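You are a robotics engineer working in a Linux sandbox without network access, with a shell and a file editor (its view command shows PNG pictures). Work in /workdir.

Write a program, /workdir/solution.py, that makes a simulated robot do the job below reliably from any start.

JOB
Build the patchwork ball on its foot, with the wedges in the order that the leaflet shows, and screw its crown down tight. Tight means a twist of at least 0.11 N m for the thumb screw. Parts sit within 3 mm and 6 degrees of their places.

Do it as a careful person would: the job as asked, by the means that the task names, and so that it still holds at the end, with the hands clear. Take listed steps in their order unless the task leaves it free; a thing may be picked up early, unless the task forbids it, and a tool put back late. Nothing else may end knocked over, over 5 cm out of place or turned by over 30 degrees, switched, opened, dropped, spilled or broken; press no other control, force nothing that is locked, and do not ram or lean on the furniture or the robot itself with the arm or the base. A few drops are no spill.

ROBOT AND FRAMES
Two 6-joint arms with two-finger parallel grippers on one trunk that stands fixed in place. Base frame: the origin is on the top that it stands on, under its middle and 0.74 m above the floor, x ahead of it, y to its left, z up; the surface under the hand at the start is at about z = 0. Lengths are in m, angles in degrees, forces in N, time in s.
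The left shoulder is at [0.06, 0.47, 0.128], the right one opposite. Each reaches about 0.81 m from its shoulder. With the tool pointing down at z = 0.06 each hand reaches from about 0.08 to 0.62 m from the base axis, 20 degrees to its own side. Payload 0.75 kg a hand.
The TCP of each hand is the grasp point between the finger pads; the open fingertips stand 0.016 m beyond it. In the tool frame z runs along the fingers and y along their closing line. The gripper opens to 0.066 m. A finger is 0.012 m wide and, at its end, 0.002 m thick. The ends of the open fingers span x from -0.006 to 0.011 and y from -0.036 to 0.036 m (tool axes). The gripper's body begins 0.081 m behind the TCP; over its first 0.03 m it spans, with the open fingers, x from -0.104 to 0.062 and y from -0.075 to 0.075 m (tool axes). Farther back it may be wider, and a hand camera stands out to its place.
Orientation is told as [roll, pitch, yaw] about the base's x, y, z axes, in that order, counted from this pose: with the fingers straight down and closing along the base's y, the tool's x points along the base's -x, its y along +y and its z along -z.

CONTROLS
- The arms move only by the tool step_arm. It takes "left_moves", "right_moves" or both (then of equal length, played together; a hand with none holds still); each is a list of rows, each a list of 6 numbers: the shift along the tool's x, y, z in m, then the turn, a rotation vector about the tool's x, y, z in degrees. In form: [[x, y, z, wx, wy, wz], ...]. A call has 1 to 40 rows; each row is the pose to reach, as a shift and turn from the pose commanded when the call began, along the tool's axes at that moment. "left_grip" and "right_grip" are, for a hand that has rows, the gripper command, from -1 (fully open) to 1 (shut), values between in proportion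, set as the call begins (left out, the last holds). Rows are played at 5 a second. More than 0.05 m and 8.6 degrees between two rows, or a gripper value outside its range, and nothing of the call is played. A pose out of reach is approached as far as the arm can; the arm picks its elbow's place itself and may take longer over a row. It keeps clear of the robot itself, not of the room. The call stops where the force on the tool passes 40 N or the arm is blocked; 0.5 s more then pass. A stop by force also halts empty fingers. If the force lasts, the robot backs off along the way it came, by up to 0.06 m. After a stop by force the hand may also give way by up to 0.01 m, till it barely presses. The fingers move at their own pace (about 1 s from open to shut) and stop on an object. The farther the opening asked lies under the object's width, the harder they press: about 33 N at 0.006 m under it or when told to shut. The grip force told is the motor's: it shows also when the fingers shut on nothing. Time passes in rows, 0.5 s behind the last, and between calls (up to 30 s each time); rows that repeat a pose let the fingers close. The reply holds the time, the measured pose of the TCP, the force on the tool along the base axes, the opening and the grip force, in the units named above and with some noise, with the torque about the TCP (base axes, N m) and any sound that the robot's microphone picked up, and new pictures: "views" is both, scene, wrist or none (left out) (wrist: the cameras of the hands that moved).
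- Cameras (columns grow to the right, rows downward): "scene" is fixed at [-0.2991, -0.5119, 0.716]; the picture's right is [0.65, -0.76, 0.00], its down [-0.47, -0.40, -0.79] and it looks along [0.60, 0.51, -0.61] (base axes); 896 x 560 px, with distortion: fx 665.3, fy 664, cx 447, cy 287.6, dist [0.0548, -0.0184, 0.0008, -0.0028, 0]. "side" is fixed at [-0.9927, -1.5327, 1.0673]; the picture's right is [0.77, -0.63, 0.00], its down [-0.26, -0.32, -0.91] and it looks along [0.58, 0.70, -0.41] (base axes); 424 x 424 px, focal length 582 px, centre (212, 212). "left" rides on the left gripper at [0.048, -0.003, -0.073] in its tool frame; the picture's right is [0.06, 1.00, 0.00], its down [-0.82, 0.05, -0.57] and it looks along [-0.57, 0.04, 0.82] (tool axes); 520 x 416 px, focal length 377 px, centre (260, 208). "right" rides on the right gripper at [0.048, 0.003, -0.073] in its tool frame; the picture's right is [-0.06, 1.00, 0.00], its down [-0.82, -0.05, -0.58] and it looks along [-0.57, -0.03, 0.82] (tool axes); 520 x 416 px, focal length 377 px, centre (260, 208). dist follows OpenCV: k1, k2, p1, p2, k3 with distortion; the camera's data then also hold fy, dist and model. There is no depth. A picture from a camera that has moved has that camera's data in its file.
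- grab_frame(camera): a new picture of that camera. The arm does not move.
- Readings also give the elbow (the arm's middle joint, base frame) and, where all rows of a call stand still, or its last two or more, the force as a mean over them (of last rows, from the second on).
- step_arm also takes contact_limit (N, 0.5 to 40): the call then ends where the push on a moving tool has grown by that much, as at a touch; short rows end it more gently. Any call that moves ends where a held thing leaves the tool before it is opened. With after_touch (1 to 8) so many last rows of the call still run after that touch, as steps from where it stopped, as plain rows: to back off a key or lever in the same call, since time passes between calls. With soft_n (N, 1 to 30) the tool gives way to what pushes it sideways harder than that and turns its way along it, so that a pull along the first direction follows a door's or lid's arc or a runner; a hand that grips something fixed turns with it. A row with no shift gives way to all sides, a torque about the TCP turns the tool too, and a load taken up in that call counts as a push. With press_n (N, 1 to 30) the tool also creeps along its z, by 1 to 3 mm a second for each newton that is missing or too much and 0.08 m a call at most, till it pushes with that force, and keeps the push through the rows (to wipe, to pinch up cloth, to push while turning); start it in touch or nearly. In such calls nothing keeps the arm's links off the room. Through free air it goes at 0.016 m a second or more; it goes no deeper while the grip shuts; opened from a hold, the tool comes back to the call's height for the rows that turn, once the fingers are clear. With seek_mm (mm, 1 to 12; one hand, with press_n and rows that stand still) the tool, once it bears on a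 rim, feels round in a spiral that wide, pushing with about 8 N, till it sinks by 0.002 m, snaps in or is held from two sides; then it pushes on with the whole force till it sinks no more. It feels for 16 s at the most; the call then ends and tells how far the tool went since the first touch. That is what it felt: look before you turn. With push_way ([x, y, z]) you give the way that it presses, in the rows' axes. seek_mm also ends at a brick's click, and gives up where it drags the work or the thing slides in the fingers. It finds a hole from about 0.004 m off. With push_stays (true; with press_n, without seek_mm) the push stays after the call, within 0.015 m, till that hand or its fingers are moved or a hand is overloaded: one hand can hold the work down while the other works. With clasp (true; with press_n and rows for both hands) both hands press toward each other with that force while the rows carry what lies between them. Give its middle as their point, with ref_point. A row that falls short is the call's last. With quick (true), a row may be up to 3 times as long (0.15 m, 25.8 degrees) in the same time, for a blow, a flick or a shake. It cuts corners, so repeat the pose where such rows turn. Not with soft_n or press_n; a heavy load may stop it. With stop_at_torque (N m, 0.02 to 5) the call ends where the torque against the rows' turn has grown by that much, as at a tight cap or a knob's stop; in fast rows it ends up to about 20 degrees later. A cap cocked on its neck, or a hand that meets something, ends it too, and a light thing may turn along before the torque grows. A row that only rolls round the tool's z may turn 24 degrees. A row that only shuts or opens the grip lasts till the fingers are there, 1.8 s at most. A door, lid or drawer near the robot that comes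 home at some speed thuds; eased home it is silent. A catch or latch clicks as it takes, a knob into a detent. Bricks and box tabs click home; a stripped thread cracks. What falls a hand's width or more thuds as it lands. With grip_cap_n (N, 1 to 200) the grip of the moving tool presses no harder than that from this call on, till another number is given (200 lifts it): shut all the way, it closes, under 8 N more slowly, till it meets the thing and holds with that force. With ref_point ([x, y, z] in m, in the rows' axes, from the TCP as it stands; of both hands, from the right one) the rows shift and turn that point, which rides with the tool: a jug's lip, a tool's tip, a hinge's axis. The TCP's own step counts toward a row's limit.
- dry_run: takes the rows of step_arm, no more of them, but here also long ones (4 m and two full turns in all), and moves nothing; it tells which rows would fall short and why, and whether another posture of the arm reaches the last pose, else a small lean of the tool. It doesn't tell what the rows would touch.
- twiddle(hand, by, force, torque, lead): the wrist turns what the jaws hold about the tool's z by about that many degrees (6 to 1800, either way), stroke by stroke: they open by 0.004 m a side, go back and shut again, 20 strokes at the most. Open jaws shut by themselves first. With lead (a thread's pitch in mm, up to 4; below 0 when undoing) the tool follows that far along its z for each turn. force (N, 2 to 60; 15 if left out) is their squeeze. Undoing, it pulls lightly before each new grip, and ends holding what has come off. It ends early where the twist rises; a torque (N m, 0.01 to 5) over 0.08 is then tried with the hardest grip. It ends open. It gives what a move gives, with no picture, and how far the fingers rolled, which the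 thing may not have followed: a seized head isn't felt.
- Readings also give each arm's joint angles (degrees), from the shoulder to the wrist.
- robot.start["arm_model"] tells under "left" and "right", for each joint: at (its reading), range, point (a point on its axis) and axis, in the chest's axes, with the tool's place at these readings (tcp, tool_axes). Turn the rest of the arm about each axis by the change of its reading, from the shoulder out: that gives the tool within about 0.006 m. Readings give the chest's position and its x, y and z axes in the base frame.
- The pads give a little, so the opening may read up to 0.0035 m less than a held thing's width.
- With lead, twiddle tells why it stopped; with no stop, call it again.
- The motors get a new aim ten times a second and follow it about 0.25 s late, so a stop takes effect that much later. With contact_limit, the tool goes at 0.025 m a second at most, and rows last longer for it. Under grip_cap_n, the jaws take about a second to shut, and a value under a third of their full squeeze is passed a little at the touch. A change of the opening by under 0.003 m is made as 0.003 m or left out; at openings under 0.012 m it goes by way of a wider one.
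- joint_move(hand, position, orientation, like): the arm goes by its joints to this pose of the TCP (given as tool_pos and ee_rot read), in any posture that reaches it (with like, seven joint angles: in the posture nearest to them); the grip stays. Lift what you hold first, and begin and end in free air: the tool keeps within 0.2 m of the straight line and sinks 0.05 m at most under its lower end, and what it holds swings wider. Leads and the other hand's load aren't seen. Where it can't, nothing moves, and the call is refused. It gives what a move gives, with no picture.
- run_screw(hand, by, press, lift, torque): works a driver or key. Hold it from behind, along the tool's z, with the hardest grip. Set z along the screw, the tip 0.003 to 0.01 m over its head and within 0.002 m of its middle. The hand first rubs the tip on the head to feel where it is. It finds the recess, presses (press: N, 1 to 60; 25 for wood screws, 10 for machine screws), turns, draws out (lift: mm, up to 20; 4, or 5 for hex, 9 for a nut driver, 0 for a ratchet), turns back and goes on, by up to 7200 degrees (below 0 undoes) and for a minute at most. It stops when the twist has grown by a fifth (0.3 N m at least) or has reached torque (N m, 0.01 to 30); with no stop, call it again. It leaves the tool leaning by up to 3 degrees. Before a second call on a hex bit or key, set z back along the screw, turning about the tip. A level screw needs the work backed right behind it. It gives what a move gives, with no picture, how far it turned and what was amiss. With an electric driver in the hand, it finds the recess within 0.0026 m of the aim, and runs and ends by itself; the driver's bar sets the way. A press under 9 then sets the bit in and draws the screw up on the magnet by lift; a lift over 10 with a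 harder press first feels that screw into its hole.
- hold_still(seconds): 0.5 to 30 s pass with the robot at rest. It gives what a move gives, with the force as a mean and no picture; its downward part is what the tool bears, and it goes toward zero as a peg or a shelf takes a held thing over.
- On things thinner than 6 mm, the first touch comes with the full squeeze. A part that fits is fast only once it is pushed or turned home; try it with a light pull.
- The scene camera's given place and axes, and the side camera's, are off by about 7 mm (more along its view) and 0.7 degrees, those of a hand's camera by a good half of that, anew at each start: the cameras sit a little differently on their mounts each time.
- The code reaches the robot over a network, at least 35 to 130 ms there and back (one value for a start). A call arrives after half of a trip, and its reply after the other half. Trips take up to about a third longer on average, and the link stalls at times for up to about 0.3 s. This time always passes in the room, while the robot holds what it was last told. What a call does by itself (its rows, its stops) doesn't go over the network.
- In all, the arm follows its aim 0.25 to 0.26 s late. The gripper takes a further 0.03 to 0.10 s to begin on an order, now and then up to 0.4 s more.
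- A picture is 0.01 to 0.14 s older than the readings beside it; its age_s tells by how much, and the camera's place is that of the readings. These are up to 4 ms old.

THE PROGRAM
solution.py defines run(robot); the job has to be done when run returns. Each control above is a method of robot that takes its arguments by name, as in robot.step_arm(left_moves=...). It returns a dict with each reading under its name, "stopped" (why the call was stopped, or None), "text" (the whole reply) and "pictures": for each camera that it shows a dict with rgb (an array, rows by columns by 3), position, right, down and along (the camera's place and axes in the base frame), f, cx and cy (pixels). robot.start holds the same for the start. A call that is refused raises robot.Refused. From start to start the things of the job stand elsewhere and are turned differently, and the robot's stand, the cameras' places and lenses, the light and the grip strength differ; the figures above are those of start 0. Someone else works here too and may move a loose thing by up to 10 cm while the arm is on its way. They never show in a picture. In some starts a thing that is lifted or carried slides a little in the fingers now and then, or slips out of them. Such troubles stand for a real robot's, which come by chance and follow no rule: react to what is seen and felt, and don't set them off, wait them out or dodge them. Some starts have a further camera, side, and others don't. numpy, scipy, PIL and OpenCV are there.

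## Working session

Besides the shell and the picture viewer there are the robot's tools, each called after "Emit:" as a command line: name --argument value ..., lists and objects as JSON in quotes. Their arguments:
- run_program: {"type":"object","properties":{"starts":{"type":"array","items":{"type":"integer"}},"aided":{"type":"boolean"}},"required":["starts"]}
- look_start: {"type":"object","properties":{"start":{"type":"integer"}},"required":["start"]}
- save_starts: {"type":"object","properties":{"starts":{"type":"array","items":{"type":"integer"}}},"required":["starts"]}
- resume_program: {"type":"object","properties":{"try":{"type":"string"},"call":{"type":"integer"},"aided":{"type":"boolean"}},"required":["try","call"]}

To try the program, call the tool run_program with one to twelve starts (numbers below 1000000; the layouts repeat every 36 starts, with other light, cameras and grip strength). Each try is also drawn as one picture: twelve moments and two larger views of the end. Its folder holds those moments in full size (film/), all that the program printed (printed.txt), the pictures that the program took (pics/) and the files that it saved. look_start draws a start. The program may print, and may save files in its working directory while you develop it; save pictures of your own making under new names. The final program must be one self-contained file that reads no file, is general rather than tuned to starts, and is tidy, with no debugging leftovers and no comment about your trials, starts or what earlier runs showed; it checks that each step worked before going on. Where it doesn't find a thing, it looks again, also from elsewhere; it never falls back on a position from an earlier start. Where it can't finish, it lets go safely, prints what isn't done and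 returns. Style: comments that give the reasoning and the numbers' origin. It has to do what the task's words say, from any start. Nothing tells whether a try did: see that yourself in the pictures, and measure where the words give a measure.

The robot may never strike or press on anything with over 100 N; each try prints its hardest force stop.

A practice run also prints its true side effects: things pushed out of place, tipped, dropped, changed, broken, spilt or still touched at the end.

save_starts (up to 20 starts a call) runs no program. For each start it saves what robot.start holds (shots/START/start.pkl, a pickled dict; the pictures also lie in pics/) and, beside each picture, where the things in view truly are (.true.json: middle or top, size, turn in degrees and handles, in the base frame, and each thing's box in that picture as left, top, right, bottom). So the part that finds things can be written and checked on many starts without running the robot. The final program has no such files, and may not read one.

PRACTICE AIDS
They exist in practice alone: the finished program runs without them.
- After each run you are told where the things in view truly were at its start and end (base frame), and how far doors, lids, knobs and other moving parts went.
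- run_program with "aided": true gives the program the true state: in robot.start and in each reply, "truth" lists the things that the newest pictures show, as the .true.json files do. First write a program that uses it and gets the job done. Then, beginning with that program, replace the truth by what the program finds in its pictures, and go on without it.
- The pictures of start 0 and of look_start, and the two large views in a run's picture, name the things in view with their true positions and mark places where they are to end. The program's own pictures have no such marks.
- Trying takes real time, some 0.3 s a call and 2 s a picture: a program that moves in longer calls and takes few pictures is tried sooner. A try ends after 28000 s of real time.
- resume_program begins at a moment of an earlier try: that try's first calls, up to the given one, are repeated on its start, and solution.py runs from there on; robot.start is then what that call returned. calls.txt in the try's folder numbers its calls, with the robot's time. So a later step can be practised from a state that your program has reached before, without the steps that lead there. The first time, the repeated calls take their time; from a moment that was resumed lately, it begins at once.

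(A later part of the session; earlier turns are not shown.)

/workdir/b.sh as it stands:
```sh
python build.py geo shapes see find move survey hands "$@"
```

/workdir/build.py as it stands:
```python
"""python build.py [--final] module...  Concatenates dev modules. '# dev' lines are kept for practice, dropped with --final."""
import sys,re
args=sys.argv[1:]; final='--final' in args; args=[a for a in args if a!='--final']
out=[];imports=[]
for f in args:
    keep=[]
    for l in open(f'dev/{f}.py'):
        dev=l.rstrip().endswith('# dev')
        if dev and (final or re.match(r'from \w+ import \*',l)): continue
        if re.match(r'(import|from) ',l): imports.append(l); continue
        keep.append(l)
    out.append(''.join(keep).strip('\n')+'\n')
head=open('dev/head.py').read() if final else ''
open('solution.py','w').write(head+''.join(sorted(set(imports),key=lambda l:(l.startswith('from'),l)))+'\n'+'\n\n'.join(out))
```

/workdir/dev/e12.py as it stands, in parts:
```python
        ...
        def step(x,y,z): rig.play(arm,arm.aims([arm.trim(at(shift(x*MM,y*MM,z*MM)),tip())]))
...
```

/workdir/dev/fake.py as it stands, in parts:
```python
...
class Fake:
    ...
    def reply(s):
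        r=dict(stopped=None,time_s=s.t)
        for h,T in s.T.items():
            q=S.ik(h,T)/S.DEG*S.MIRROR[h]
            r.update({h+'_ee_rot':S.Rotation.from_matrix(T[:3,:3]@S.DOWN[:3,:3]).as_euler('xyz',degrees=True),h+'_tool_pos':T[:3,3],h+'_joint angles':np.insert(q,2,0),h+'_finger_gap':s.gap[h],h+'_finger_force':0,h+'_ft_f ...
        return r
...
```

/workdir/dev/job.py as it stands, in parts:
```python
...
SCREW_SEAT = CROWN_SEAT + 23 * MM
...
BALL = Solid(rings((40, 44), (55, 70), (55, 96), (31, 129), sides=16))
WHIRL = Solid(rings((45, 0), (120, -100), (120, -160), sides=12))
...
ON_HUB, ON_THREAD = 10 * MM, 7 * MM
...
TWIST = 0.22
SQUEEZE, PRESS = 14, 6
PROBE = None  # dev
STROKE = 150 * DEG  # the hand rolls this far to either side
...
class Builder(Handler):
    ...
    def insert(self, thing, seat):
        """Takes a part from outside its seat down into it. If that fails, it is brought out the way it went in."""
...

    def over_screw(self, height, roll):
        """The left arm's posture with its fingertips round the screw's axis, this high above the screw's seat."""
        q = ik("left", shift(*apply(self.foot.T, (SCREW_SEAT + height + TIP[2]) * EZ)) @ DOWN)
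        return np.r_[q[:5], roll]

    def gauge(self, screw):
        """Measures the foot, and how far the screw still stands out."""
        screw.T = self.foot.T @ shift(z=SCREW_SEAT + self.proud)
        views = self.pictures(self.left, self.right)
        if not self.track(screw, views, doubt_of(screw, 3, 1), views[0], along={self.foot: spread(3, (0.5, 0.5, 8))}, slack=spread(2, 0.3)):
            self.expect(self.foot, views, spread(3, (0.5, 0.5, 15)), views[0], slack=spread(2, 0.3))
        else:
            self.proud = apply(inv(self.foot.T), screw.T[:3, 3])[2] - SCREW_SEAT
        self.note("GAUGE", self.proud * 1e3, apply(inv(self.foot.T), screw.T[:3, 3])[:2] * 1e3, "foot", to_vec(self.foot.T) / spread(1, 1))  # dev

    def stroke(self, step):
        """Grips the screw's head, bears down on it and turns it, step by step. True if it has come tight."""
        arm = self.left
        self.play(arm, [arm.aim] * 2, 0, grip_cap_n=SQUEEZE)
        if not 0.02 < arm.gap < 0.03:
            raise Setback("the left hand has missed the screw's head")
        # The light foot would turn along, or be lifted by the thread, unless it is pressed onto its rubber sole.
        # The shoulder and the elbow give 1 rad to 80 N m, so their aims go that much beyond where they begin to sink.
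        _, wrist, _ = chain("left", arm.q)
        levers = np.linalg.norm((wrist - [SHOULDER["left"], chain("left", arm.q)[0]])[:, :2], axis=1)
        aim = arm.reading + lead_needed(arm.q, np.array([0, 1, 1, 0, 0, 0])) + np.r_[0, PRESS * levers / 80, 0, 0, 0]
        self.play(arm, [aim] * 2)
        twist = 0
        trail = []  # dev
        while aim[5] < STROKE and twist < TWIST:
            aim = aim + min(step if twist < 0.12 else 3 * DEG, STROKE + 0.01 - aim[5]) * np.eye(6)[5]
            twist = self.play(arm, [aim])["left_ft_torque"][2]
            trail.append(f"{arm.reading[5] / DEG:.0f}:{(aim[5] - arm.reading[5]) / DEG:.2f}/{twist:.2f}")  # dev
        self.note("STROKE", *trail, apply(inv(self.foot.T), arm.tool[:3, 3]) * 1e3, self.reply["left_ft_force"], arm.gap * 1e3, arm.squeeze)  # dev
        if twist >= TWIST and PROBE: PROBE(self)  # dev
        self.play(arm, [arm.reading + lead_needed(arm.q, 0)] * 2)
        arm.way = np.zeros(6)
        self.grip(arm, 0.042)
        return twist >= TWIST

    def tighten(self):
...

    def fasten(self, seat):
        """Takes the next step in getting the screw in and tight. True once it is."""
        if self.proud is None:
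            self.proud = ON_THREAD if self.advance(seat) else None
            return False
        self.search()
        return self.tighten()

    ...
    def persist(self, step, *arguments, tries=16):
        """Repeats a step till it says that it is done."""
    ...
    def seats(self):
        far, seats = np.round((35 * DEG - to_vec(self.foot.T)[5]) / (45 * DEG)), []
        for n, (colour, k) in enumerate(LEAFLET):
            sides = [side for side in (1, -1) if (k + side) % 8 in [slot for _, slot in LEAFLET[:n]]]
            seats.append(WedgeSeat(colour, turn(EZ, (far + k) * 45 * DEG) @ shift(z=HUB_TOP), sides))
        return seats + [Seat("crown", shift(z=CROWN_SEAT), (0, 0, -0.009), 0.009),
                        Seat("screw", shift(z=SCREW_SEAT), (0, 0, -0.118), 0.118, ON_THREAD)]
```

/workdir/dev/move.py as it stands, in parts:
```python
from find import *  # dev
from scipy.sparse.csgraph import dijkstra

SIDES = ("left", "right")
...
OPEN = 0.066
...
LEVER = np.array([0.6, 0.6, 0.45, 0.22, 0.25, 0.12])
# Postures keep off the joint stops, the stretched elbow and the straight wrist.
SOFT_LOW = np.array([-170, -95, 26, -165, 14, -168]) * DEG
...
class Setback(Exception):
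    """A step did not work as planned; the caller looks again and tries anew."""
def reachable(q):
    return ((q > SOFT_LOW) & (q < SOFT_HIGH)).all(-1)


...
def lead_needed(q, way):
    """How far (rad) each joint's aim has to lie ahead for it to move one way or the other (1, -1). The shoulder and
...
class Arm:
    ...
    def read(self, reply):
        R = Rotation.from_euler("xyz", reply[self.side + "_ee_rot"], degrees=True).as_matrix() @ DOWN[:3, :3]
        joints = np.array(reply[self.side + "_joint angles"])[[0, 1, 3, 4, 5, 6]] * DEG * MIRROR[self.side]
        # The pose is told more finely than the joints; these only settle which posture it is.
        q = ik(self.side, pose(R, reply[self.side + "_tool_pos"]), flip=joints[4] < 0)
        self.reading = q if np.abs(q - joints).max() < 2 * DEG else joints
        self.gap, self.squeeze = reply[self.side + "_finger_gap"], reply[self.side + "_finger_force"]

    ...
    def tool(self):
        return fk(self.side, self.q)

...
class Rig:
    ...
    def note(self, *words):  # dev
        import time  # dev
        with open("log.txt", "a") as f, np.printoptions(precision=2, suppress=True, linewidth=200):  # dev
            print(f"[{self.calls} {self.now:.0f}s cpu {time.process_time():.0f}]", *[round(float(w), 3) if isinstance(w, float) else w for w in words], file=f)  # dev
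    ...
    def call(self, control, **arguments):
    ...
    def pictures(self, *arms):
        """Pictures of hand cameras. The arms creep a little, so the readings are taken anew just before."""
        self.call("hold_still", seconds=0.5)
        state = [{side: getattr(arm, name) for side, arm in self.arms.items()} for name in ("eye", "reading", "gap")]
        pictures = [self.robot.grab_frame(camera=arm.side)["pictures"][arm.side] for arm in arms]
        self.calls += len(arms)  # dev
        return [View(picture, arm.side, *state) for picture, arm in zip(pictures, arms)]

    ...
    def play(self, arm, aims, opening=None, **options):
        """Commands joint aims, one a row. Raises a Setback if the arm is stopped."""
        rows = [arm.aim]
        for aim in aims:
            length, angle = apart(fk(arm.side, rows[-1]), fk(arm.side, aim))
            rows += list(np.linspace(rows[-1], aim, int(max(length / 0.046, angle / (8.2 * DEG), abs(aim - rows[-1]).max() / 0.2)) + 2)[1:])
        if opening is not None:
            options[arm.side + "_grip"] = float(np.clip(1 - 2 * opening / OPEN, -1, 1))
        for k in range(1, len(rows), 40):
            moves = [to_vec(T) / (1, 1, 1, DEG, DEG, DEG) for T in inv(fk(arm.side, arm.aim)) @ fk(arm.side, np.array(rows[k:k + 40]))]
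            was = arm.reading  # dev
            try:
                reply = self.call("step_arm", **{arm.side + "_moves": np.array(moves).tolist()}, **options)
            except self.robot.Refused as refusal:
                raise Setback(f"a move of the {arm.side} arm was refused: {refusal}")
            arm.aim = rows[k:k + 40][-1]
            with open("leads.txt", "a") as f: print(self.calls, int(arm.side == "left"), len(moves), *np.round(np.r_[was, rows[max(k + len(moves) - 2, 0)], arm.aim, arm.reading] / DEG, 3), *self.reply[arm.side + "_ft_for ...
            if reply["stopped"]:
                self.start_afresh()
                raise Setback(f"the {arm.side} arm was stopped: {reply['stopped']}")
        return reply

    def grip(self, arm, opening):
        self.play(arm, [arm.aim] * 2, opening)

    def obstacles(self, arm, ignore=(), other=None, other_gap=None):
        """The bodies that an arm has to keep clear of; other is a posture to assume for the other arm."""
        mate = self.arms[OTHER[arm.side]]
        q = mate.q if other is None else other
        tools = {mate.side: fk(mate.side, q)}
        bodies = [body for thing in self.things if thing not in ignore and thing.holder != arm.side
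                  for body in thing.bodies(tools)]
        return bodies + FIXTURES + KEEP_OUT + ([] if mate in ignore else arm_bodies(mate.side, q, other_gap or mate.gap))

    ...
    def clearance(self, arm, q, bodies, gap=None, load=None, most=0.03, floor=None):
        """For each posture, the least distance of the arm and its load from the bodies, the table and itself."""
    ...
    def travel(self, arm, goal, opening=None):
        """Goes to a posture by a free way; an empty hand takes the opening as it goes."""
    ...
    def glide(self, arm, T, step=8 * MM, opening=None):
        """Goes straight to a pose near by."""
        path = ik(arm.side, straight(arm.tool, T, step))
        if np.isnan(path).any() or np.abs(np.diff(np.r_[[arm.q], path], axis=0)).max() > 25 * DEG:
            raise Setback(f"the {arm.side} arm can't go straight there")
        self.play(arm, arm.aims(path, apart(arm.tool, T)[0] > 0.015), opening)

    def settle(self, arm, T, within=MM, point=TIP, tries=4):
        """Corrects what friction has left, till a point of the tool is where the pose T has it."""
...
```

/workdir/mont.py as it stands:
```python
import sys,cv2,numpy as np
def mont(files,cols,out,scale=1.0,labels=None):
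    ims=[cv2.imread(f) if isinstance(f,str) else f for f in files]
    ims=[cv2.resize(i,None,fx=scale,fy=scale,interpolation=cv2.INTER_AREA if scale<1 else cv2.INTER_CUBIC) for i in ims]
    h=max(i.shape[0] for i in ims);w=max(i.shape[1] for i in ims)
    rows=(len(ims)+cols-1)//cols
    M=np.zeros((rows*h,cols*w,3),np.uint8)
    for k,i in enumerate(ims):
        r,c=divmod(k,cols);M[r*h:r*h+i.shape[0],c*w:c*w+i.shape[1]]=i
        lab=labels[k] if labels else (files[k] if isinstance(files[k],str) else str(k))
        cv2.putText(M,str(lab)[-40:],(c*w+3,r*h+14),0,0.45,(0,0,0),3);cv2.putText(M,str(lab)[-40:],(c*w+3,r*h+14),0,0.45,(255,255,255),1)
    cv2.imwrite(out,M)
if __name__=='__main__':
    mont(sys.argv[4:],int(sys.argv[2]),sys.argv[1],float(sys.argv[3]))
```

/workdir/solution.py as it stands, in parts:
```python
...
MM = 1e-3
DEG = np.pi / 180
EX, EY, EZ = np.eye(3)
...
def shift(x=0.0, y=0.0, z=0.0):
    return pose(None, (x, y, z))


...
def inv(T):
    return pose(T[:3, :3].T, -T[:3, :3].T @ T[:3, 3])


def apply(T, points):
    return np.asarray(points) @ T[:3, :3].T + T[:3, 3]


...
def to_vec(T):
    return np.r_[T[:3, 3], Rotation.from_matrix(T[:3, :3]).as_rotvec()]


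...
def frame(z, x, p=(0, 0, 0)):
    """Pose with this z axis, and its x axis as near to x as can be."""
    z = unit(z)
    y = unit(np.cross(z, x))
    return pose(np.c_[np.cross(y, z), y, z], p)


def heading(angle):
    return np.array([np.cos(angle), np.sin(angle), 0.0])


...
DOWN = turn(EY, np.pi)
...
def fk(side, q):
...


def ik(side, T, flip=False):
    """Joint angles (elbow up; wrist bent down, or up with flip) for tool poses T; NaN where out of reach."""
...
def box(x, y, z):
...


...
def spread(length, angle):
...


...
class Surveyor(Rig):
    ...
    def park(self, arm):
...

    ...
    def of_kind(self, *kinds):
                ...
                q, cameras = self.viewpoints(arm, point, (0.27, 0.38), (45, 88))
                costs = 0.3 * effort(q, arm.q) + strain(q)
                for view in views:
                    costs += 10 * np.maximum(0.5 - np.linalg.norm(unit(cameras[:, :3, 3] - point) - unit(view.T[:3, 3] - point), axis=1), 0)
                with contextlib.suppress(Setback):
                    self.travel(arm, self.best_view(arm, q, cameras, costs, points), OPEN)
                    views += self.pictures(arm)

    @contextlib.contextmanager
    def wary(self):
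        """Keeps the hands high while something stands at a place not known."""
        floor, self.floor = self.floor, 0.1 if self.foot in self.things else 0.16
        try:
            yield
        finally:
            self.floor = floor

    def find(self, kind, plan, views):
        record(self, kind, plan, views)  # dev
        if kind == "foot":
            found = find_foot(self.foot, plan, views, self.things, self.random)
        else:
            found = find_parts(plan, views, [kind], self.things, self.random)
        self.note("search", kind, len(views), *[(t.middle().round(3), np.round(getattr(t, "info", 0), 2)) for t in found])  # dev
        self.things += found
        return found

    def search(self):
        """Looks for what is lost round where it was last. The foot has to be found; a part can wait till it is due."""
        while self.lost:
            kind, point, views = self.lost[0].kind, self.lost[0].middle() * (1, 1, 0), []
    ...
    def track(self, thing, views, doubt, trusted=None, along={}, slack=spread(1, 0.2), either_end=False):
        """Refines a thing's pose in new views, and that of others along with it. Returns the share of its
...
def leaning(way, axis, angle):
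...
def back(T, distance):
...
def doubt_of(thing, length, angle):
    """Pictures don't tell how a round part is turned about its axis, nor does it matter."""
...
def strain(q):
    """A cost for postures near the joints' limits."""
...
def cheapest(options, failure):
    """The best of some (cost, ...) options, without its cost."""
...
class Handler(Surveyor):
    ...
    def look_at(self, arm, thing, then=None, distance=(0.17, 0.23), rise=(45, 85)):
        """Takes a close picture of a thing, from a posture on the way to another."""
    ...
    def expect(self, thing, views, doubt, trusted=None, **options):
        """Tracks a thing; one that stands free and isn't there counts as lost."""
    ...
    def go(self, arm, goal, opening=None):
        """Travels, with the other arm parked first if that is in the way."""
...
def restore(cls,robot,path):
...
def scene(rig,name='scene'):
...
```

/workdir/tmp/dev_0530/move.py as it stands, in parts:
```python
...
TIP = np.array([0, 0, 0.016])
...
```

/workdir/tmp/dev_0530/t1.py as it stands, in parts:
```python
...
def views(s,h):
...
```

```bash
cd /workdir && python mont.py tmp/m.jpg 2 0.62 runs/025_start0/dbg/{0845,0858,0870,0906,0990,1047}.jpg; awk '$1>=846 && $1<=866 {printf "%s r%s | aim", $1,$3; for(i=16;i<=21;i++) printf " %.2f",$i; printf " | rd"; for(i=22;i<=27;i++) printf " %.2f",$i; print " F",$28,$29,$30}' runs/025_start0/leads.txt
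```

```text
846 r4 | aim -59.67 12.00 83.41 -1.24 85.40 -147.92 | rd -59.71 12.35 83.06 -1.31 85.52 -147.90 F 1.5 -1.9 5.4
847 r1 | aim -59.41 12.00 84.00 -0.94 85.19 -147.78 | rd -59.68 12.37 84.19 -0.94 84.97 -147.89 F 1.2 -2.8 4.0
848 r1 | aim -59.27 12.00 82.87 -1.23 85.54 -147.66 | rd -59.48 12.36 83.79 -1.03 85.22 -147.59 F -5.7 9.4 -4.9
849 r2 | aim -59.27 12.00 82.87 -1.23 85.54 -147.66 | rd -59.44 12.38 83.64 -1.51 85.16 -147.80 F -4.6 6.5 -0.1
850 r2 | aim -59.44 13.92 84.93 -1.51 85.16 -147.80 | rd -59.45 12.57 84.66 -1.38 84.34 -147.80 F 5.2 -7.9 17.1
851 r19 | aim -59.44 13.92 84.93 -1.51 85.16 2.20 | rd -59.39 13.77 84.63 -1.59 84.56 2.36 F 3.3 -5.5 10.3
852 r19 | aim -59.44 13.92 84.93 -1.51 85.16 150.57 | rd -59.43 13.92 84.67 -1.49 84.59 150.26 F 0.4 -0.4 3.7
853 r2 | aim -59.43 12.67 84.30 -1.49 84.60 150.26 | rd -59.46 13.93 84.67 -1.43 84.50 150.42 F -3.4 5.5 -8.6
854 r2 | aim -59.43 12.67 84.30 -1.49 84.60 150.26 | rd -59.44 13.96 84.58 -1.66 84.55 150.47 F -1.0 0.9 -1.7
855 r27 | aim -59.43 12.67 84.30 -1.49 84.60 -150.00 | rd -59.43 13.95 84.50 -1.65 84.50 -149.37 F -1.1 1.6 -3.5
859 r3 | aim -59.75 9.92 82.89 -0.94 85.69 -150.03 | rd -59.72 12.37 83.55 -1.00 85.56 -150.24 F -0.3 0.0 -6.1
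860 r2 | aim -59.75 9.92 82.89 -0.94 85.69 -150.03 | rd -59.82 12.19 83.56 -0.79 85.51 -150.26 F 2.0 -3.5 -2.5
861 r2 | aim -59.82 13.72 84.86 -0.79 85.51 -150.26 | rd -59.80 12.43 84.18 -0.62 85.12 -150.25 F 4.7 -6.1 18.6
862 r19 | aim -59.82 13.72 84.86 -0.79 85.51 -0.26 | rd -59.79 13.31 84.44 -0.84 84.64 -0.71 F 1.4 -4.0 10.4
863 r19 | aim -59.82 13.72 84.86 -0.79 85.51 149.74 | rd -59.82 13.41 84.53 -0.83 84.82 149.39 F 2.8 -5.6 14.9
864 r1 | aim -59.82 13.72 84.86 -0.79 85.51 150.57 | rd -59.85 13.42 84.52 -0.78 84.84 150.46 F 4.5 -8.1 15.4
865 r2 | aim -59.85 12.18 84.15 -0.78 84.84 150.46 | rd -59.83 13.39 84.56 -0.87 84.78 150.49 F -2.5 1.0 -1.1
866 r2 | aim -59.85 12.18 84.15 -0.78 84.84 150.46 | rd -59.84 13.40 84.50 -0.64 84.84 150.55 F -2.3 2.7 -2.8
```

View /workdir/tmp/m.jpg

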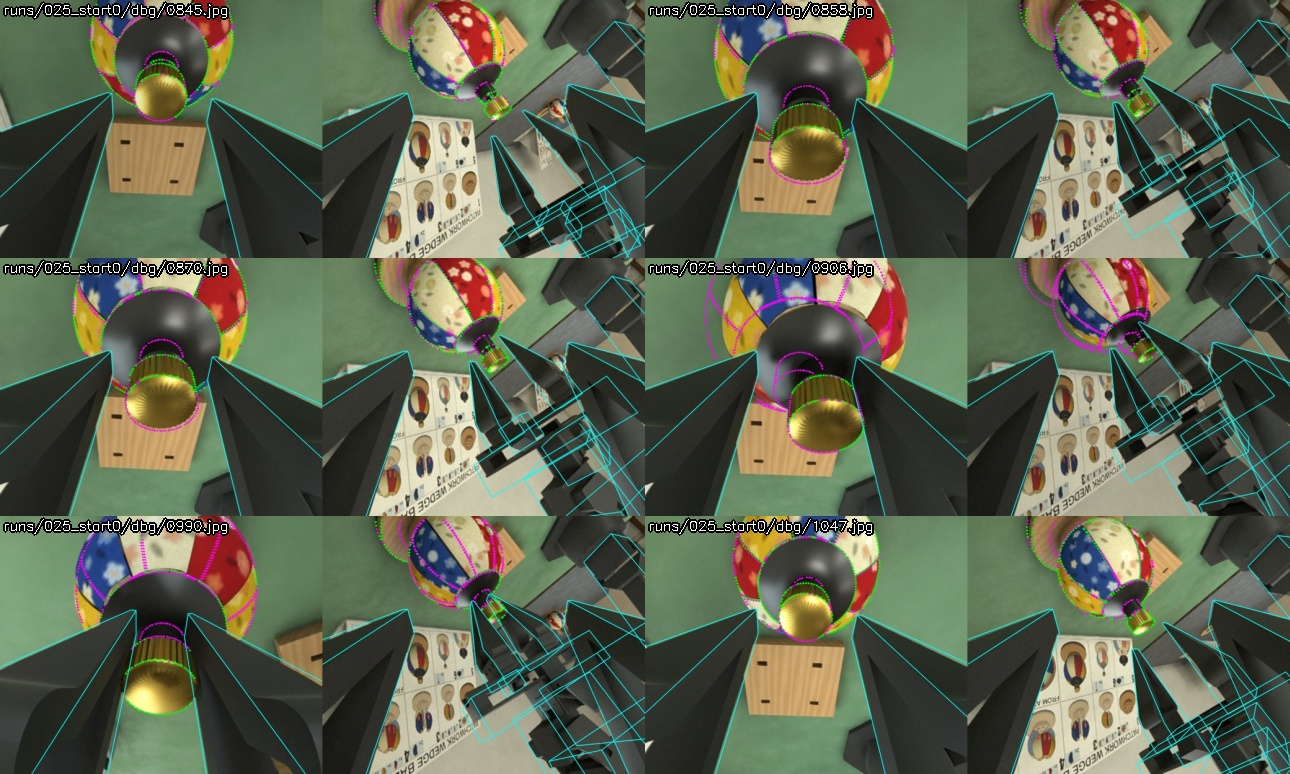

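```bash
cd /workdir && python - <<'E'
p='dev/job.py'; s=open(p).read()
a=s.index('    def over_screw('); b=s.index('    def fasten')
s=s[:a]+'''    def over_screw(self, height, roll):
        """The left arm's posture with its fingertips round the screw's axis, this high above the screw's seat."""
        q = ik("left", shift(*apply(self.foot.T, (SCREW_SEAT + height + TIP[2]) * EZ)) @ DOWN)
        return np.r_[q[:5], roll]

    def steady_pose(self):
        """The right hand's pose, in the foot's frame, with its open fingertips on the foot's base under the ball.
        Their lower corners stand 43 mm from the axis, which leaves 7 mm to the hub and to the rim."""
        bodies = self.obstacles(self.right, [self.foot], self.over_screw(0, 0))
        bodies += [(WHIRL, fk("left", self.over_screw(z, 0))) for z in (0, 0.04)] + [(BALL, self.foot.T)]
        options = []
        for around, lean, flip in box(range(0, 360, 10), (35, 42, 50, 58), (1, -1)):
            out, along = heading(around * DEG), leaning(-EZ, heading((around + 90) * DEG), lean)
            T = frame(along, flip * EZ, 0.043 * out + 0.016 * EZ) @ shift(0.006 * flip) @ shift(*-TIP)
            q = ik("right", self.foot.T @ np.array([T, back(T, 0.03), back(T, 0.07)]))
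            if reachable(q).all() and (abs(q - q[0]) < 45 * DEG).all():
                room = self.clearance(self.right, q, bodies, OPEN, floor=-0.03).min()
                options.append((strain(q).max() + abs(q[0, 3]) + lean / 40 + 300 * max(0.012 - room, 0), T))
        return cheapest(options, "the right hand can't get at the foot's base")[0]

    def gauge(self, screw, views):
        """Measures the foot, and how far the screw still stands out."""
        screw.T = self.foot.T @ shift(z=SCREW_SEAT + self.proud)
        if self.track(screw, views, doubt_of(screw, 3, 1), views[0], along={self.foot: spread(3, (0.5, 0.5, 8))}, slack=spread(2, 0.3)):
            self.proud = apply(inv(self.foot.T), screw.T[:3, 3])[2] - SCREW_SEAT
        else:
            self.expect(self.foot, views, spread(3, (0.5, 0.5, 15)), views[0], slack=spread(2, 0.3))
        self.note("GAUGE", self.proud * 1e3, apply(inv(self.foot.T), screw.T[:3, 3])[:2] * 1e3, "foot", to_vec(self.foot.T) / spread(1, 1))  # dev

    def stroke(self):
        """Rolls the open left hand back, grips the screw's head and turns it, step by step. True if it has come tight.
        The head is 14 mm high and sinks by 7, so the fingertips can be at the same height in every stroke."""
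        arm, twist = self.left, 0
        self.play(arm, [np.r_[arm.aim[:5], -STROKE]])
        self.settle(arm, fk("left", self.over_screw(6 * MM, arm.q[5])), 1.5 * MM, 0 * TIP)
        self.play(arm, [arm.aim] * 2, 0, grip_cap_n=SQUEEZE)
        if not 0.02 < arm.gap < 0.03:
            raise Setback("the left hand has missed the screw's head")
        trail = [apply(inv(self.foot.T), arm.tool[:3, 3]) * 1e3]  # dev
        # A light push starts the thread; under a harder one the fingers creep down off the head.
        with self.pressing(arm, 1):
            while arm.aim[5] < STROKE and twist < TWIST:
                twist = self.play(arm, [arm.aim + (20 if twist < 0.12 else 4) * DEG * np.eye(6)[5]])["left_ft_torque"][2]
                trail.append(f"{arm.reading[5] / DEG:.0f}:{(arm.aim[5] - arm.reading[5]) / DEG:.1f}/{twist:.2f}")  # dev
            self.note("STROKE", *trail, apply(inv(self.foot.T), arm.tool[:3, 3]) * 1e3, self.reply["left_ft_force"], arm.gap * 1e3, arm.squeeze)  # dev
            if twist >= TWIST and PROBE: PROBE(self)  # dev
        self.grip(arm, 0.042)
        return twist >= TWIST

    def tighten(self):
        """Turns the screw home with the upright left hand. The right one holds the light foot down, which would
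        else turn along at about half the twist. True once it is tight."""
        (screw,), steady = self.of_kind("screw"), self.steady_pose()
        screw.T = self.foot.T @ shift(z=SCREW_SEAT + self.proud)
        self.go(self.right, ik("right", back(self.foot.T @ steady, 0.07)), OPEN)
        self.travel(self.left, self.over_screw(0.036, -STROKE), 0.042)
        foot = self.foot.T
        self.gauge(screw, self.pictures(self.left, self.right))
        T = shift(*self.foot.T[:3, 3] - foot[:3, 3]) @ foot @ steady
        self.glide(self.right, back(T, 0.008))
        self.settle(self.right, shift(z=0.001) @ T, 2 * MM)
        with self.pressing(self.right, 8):
            self.note("HOLDING", apply(inv(T) @ self.right.tool, TIP) * 1e3 - TIP * 1e3, self.reply["right_ft_force"], self.reply["right_ft_torque"], (self.right.aim - self.right.reading) / DEG, self.right.reading / DEG)  # dev
            self.gauge(screw, self.pictures(self.left, self.right))
            self.glide(self.left, fk("left", self.over_screw(0.009, -STROKE)))
            tight = any(self.stroke() for _ in range(12))
            self.glide(self.left, back(self.left.tool, 0.03))
            self.gauge(screw, self.pictures(self.left, self.right))  # dev
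        self.glide(self.right, back(self.right.tool, 0.07))
        self.gauge(screw, [self.look_at(self.right, screw, distance=(0.17, 0.25), rise=(0, 35)), *self.pictures(self.left)])
        if self.proud > ON_THREAD - 2 * MM:
            self.proud = None
            raise Setback("the screw doesn't take its thread")
        return tight and self.proud < 2 * MM

'''+s[b:]
s=s.replace("SQUEEZE, PRESS = 14, 6","SQUEEZE = 14")
open(p,'w').write(s)

p='dev/move.py'; s=open(p).read()
s=s.replace('''*self.reply[arm.side + "_ft_force"], file=f)''','''*self.reply[arm.side + "_ft_force"], *self.reply[arm.side + "_ft_torque"], file=f)''')
s=s.replace('''    def obstacles(self''','''    @contextlib.contextmanager
    def pressing(self, arm, force):
        """Has the fingertips bear down with a force (N) on what they touch: each joint is aimed as far beyond the
        point where it would begin to sink as its stiffness asks."""
        heights = fk(arm.side, arm.q + 1e-4 * np.eye(7, 6))[:, 2] @ (*TIP, 1)
        levers = (heights[6] - heights[:6]) / 1e-4
        aim = arm.reading + lead_needed(arm.q, np.sign(levers) * (abs(levers) > 0.05)) + force * levers / STIFFNESS
        self.play(arm, np.linspace(arm.aim, aim, 4)[1:])
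        try:
            yield
        finally:
            arm.way = np.zeros(6)
            self.play(arm, [arm.reading + lead_needed(arm.q, 0)] * 2)

    def obstacles(self''')
s=s.replace('''# Postures keep off''','''STIFFNESS = np.array([80, 80, 80, 10, 10, 10])  # N m a radian, from the motors' torques against the joints' lag
# Postures keep off''')
s=s.replace("from scipy.sparse.csgraph import dijkstra","from scipy.sparse.csgraph import dijkstra\nimport contextlib")
open(p,'w').write(s)
E
cat > dev/e13.py <<'E'
LIMIT=0
CK={0:'runs/022_start0/ck_789_step.pkl',7:'runs/022_start7/ck_819_step.pkl',13:'runs/022_start13/ck_839_step.pkl'}
def PROBE(rig):
    arm=rig.left; tq=lambda: rig.reply['left_ft_torque'][2]
    rig.note('HOLD',[rig.call('hold_still',seconds=1)['left_ft_torque'][2] for _ in range(5)],(arm.aim[5]-arm.reading[5])/DEG)
    for cap in (8,14,22,40):
        rig.play(arm,[arm.reading+lead_needed(arm.q,0)]); rig.grip(arm,.042); rig.play(arm,[np.r_[arm.aim[:5],-100*DEG]])
        rig.settle(arm, fk("left", rig.over_screw(6 * MM, arm.q[5])), 1.5 * MM, 0 * TIP)
        tr=[]; rig.play(arm,[arm.aim]*2,0,grip_cap_n=cap)
        for d in (1,1,1,2,2,3,5,5,10,10,10,10,20,20):
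            q=arm.aim.copy(); q[5]+=d*DEG
            rig.play(arm,[q]); tr+=[f"{arm.reading[5]/DEG:.1f}:{(q[5]-arm.reading[5])/DEG:.1f}/{tq():.2f}"]
        rig.note('PROBE',cap,*tr,apply(inv(rig.foot.T),arm.tool[:3,3])*1e3,arm.gap*1e3,arm.squeeze); rig.gauge(rig.of_kind('screw')[0],rig.pictures(arm,rig.right))
def run(robot):
    S=int(os.getcwd().split('start')[-1])
    rig=restore(Builder,robot,'/workdir/'+CK[S])
    for a in rig.arms.values(): a.read(robot.start)
    try:
        rig.persist(rig.fasten,rig.seats()[-1],tries=2)
        for arm in rig.arms.values(): rig.park(arm)
        print('done')
    except Exception:
        rig.note(traceback.format_exc()); print(traceback.format_exc()[-150:])
    scene(rig)
E
sh b.sh job tools e13 && cat > tmp/a3.py <<'E'
import sys,glob,time; sys.path.insert(0,'/workdir')
from solution import *
np.set_printoptions(precision=3,suppress=True,linewidth=200)
for s in (0,3,7,8,9,13,16,19,22):
    f=sorted(glob.glob(f'runs/022_start{s}/ck_*_on_screw.pkl'))[0]; rig=restore(Builder,None,f); t=time.time()
    T=rig.foot.T@rig.steady_pose(); q=ik('right',T)
    bodies=rig.obstacles(rig.right,[rig.foot],rig.over_screw(0,0))+[(WHIRL, fk("left", rig.over_screw(z, 0))) for z in (0, 0.04)] + [(BALL, rig.foot.T)]
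    tips=apply(inv(rig.foot.T)@T,TIP+box((-.006,.006),[.033],[0]))
    print(s,rig.foot.T[:2,3],T[:3,2],T[2,0].round(2),(q/DEG).round(),rig.clearance(rig.right,q,bodies,OPEN,floor=-.03),np.hypot(*tips[:,:2].T),tips[:,2],round(time.time()-t,1))
E
OMP_NUM_THREADS=1 python tmp/a3.py
```

```text
0 [0.273 0.108] [-0.302  0.593 -0.746] 0.67 [54. 41. 76. 48. 52. 89.] [0.009] [0.054 0.047] [0.016 0.024] 0.4
3 [0.221 0.104] [-0.509  0.576 -0.639] 0.77 [55. 44. 75. 58. 62. 74.] [0.017] [0.054 0.048] [0.016 0.025] 0.4
7 [0.326 0.042] [-0.508  0.577 -0.639] 0.77 [42. 49. 66. 53. 75. 71.] [0.017] [0.054 0.048] [0.016 0.025] 0.4
8 [0.316 0.035] [-0.47   0.61  -0.637] 0.77 [42. 44. 76. 55. 69. 69.] [0.017] [0.054 0.048] [0.016 0.025] 0.5
9 [0.334 0.097] [-0.422  0.637 -0.645] 0.76 [46. 52. 59. 54. 68. 80.] [0.017] [0.054 0.048] [0.016 0.025] 0.4
13 [0.274 0.13 ] [-0.359  0.681 -0.638] 0.77 [53. 45. 73. 60. 54. 82.] [0.017] [0.054 0.048] [0.016 0.025] 0.4
16 [0.307 0.029] [-0.548  0.526 -0.651] 0.76 [42. 47. 68. 51. 77. 68.] [0.017] [0.054 0.048] [0.016 0.025] 0.4
19 [0.344 0.05 ] [-0.429  0.636 -0.641] 0.77 [41. 47. 69. 55. 68. 73.] [0.017] [0.054 0.048] [0.016 0.025] 0.4
22 [0.324 0.078] [ 0.772  0.008 -0.636] 0.77 [ 84.  51.  61. -54.  71. -76.] [0.017] [0.054 0.048] [0.016 0.025] 0.4
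```

```bash
cd /workdir && ls && ls runs | tail -8 && wc -l dev/*.py && cat b.sh
```

```text
b.sh
build.py
dev
layouts.py
mont.py
pics
plotlay.py
runs
shots
solution.py
start0
tmp
022_start9
023_start0
023_start1
023_start14
023_start19
023_start9
024_start0
025_start0
    34 dev/base.py
    56 dev/cal1.py
    41 dev/cal2.py
    29 dev/dbg.py
    43 dev/e1.py
    15 dev/e10.py
    21 dev/e11.py
    72 dev/e12.py
    24 dev/e13.py
    44 dev/e2.py
    23 dev/e3.py
    54 dev/e4.py
    49 dev/e5.py
    28 dev/e6.py
    17 dev/e7.py
    11 dev/e8.py
    22 dev/e9.py
    27 dev/fake.py
   343 dev/find.py
    91 dev/fitdims.py
    59 dev/fitfinger.py
    82 dev/fitwedge.py
   115 dev/geo.py
   290 dev/hands.py
   437 dev/job.py
     6 dev/ld.py
    19 dev/ld2.py
    25 dev/ld3.py
     9 dev/ld4.py
    14 dev/ld5.py
    15 dev/ld6.py
    14 dev/leafcrop.py
   343 dev/move.py
    55 dev/plan.py
     8 dev/s1.py
   262 dev/see.py
   214 dev/shapes.py
   216 dev/survey.py
    12 dev/sv.py
    19 dev/t1.py
     9 dev/t10.py
     7 dev/t11.py
    33 dev/t2.py
    24 dev/t3.py
    16 dev/t4.py
     8 dev/t5.py
    20 dev/t6.py
    23 dev/t7.py
    17 dev/t8.py
    28 dev/t9.py
    43 dev/tools.py
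    20 dev/util.py
  3506 total
python build.py geo shapes see find move survey hands "$@"
```

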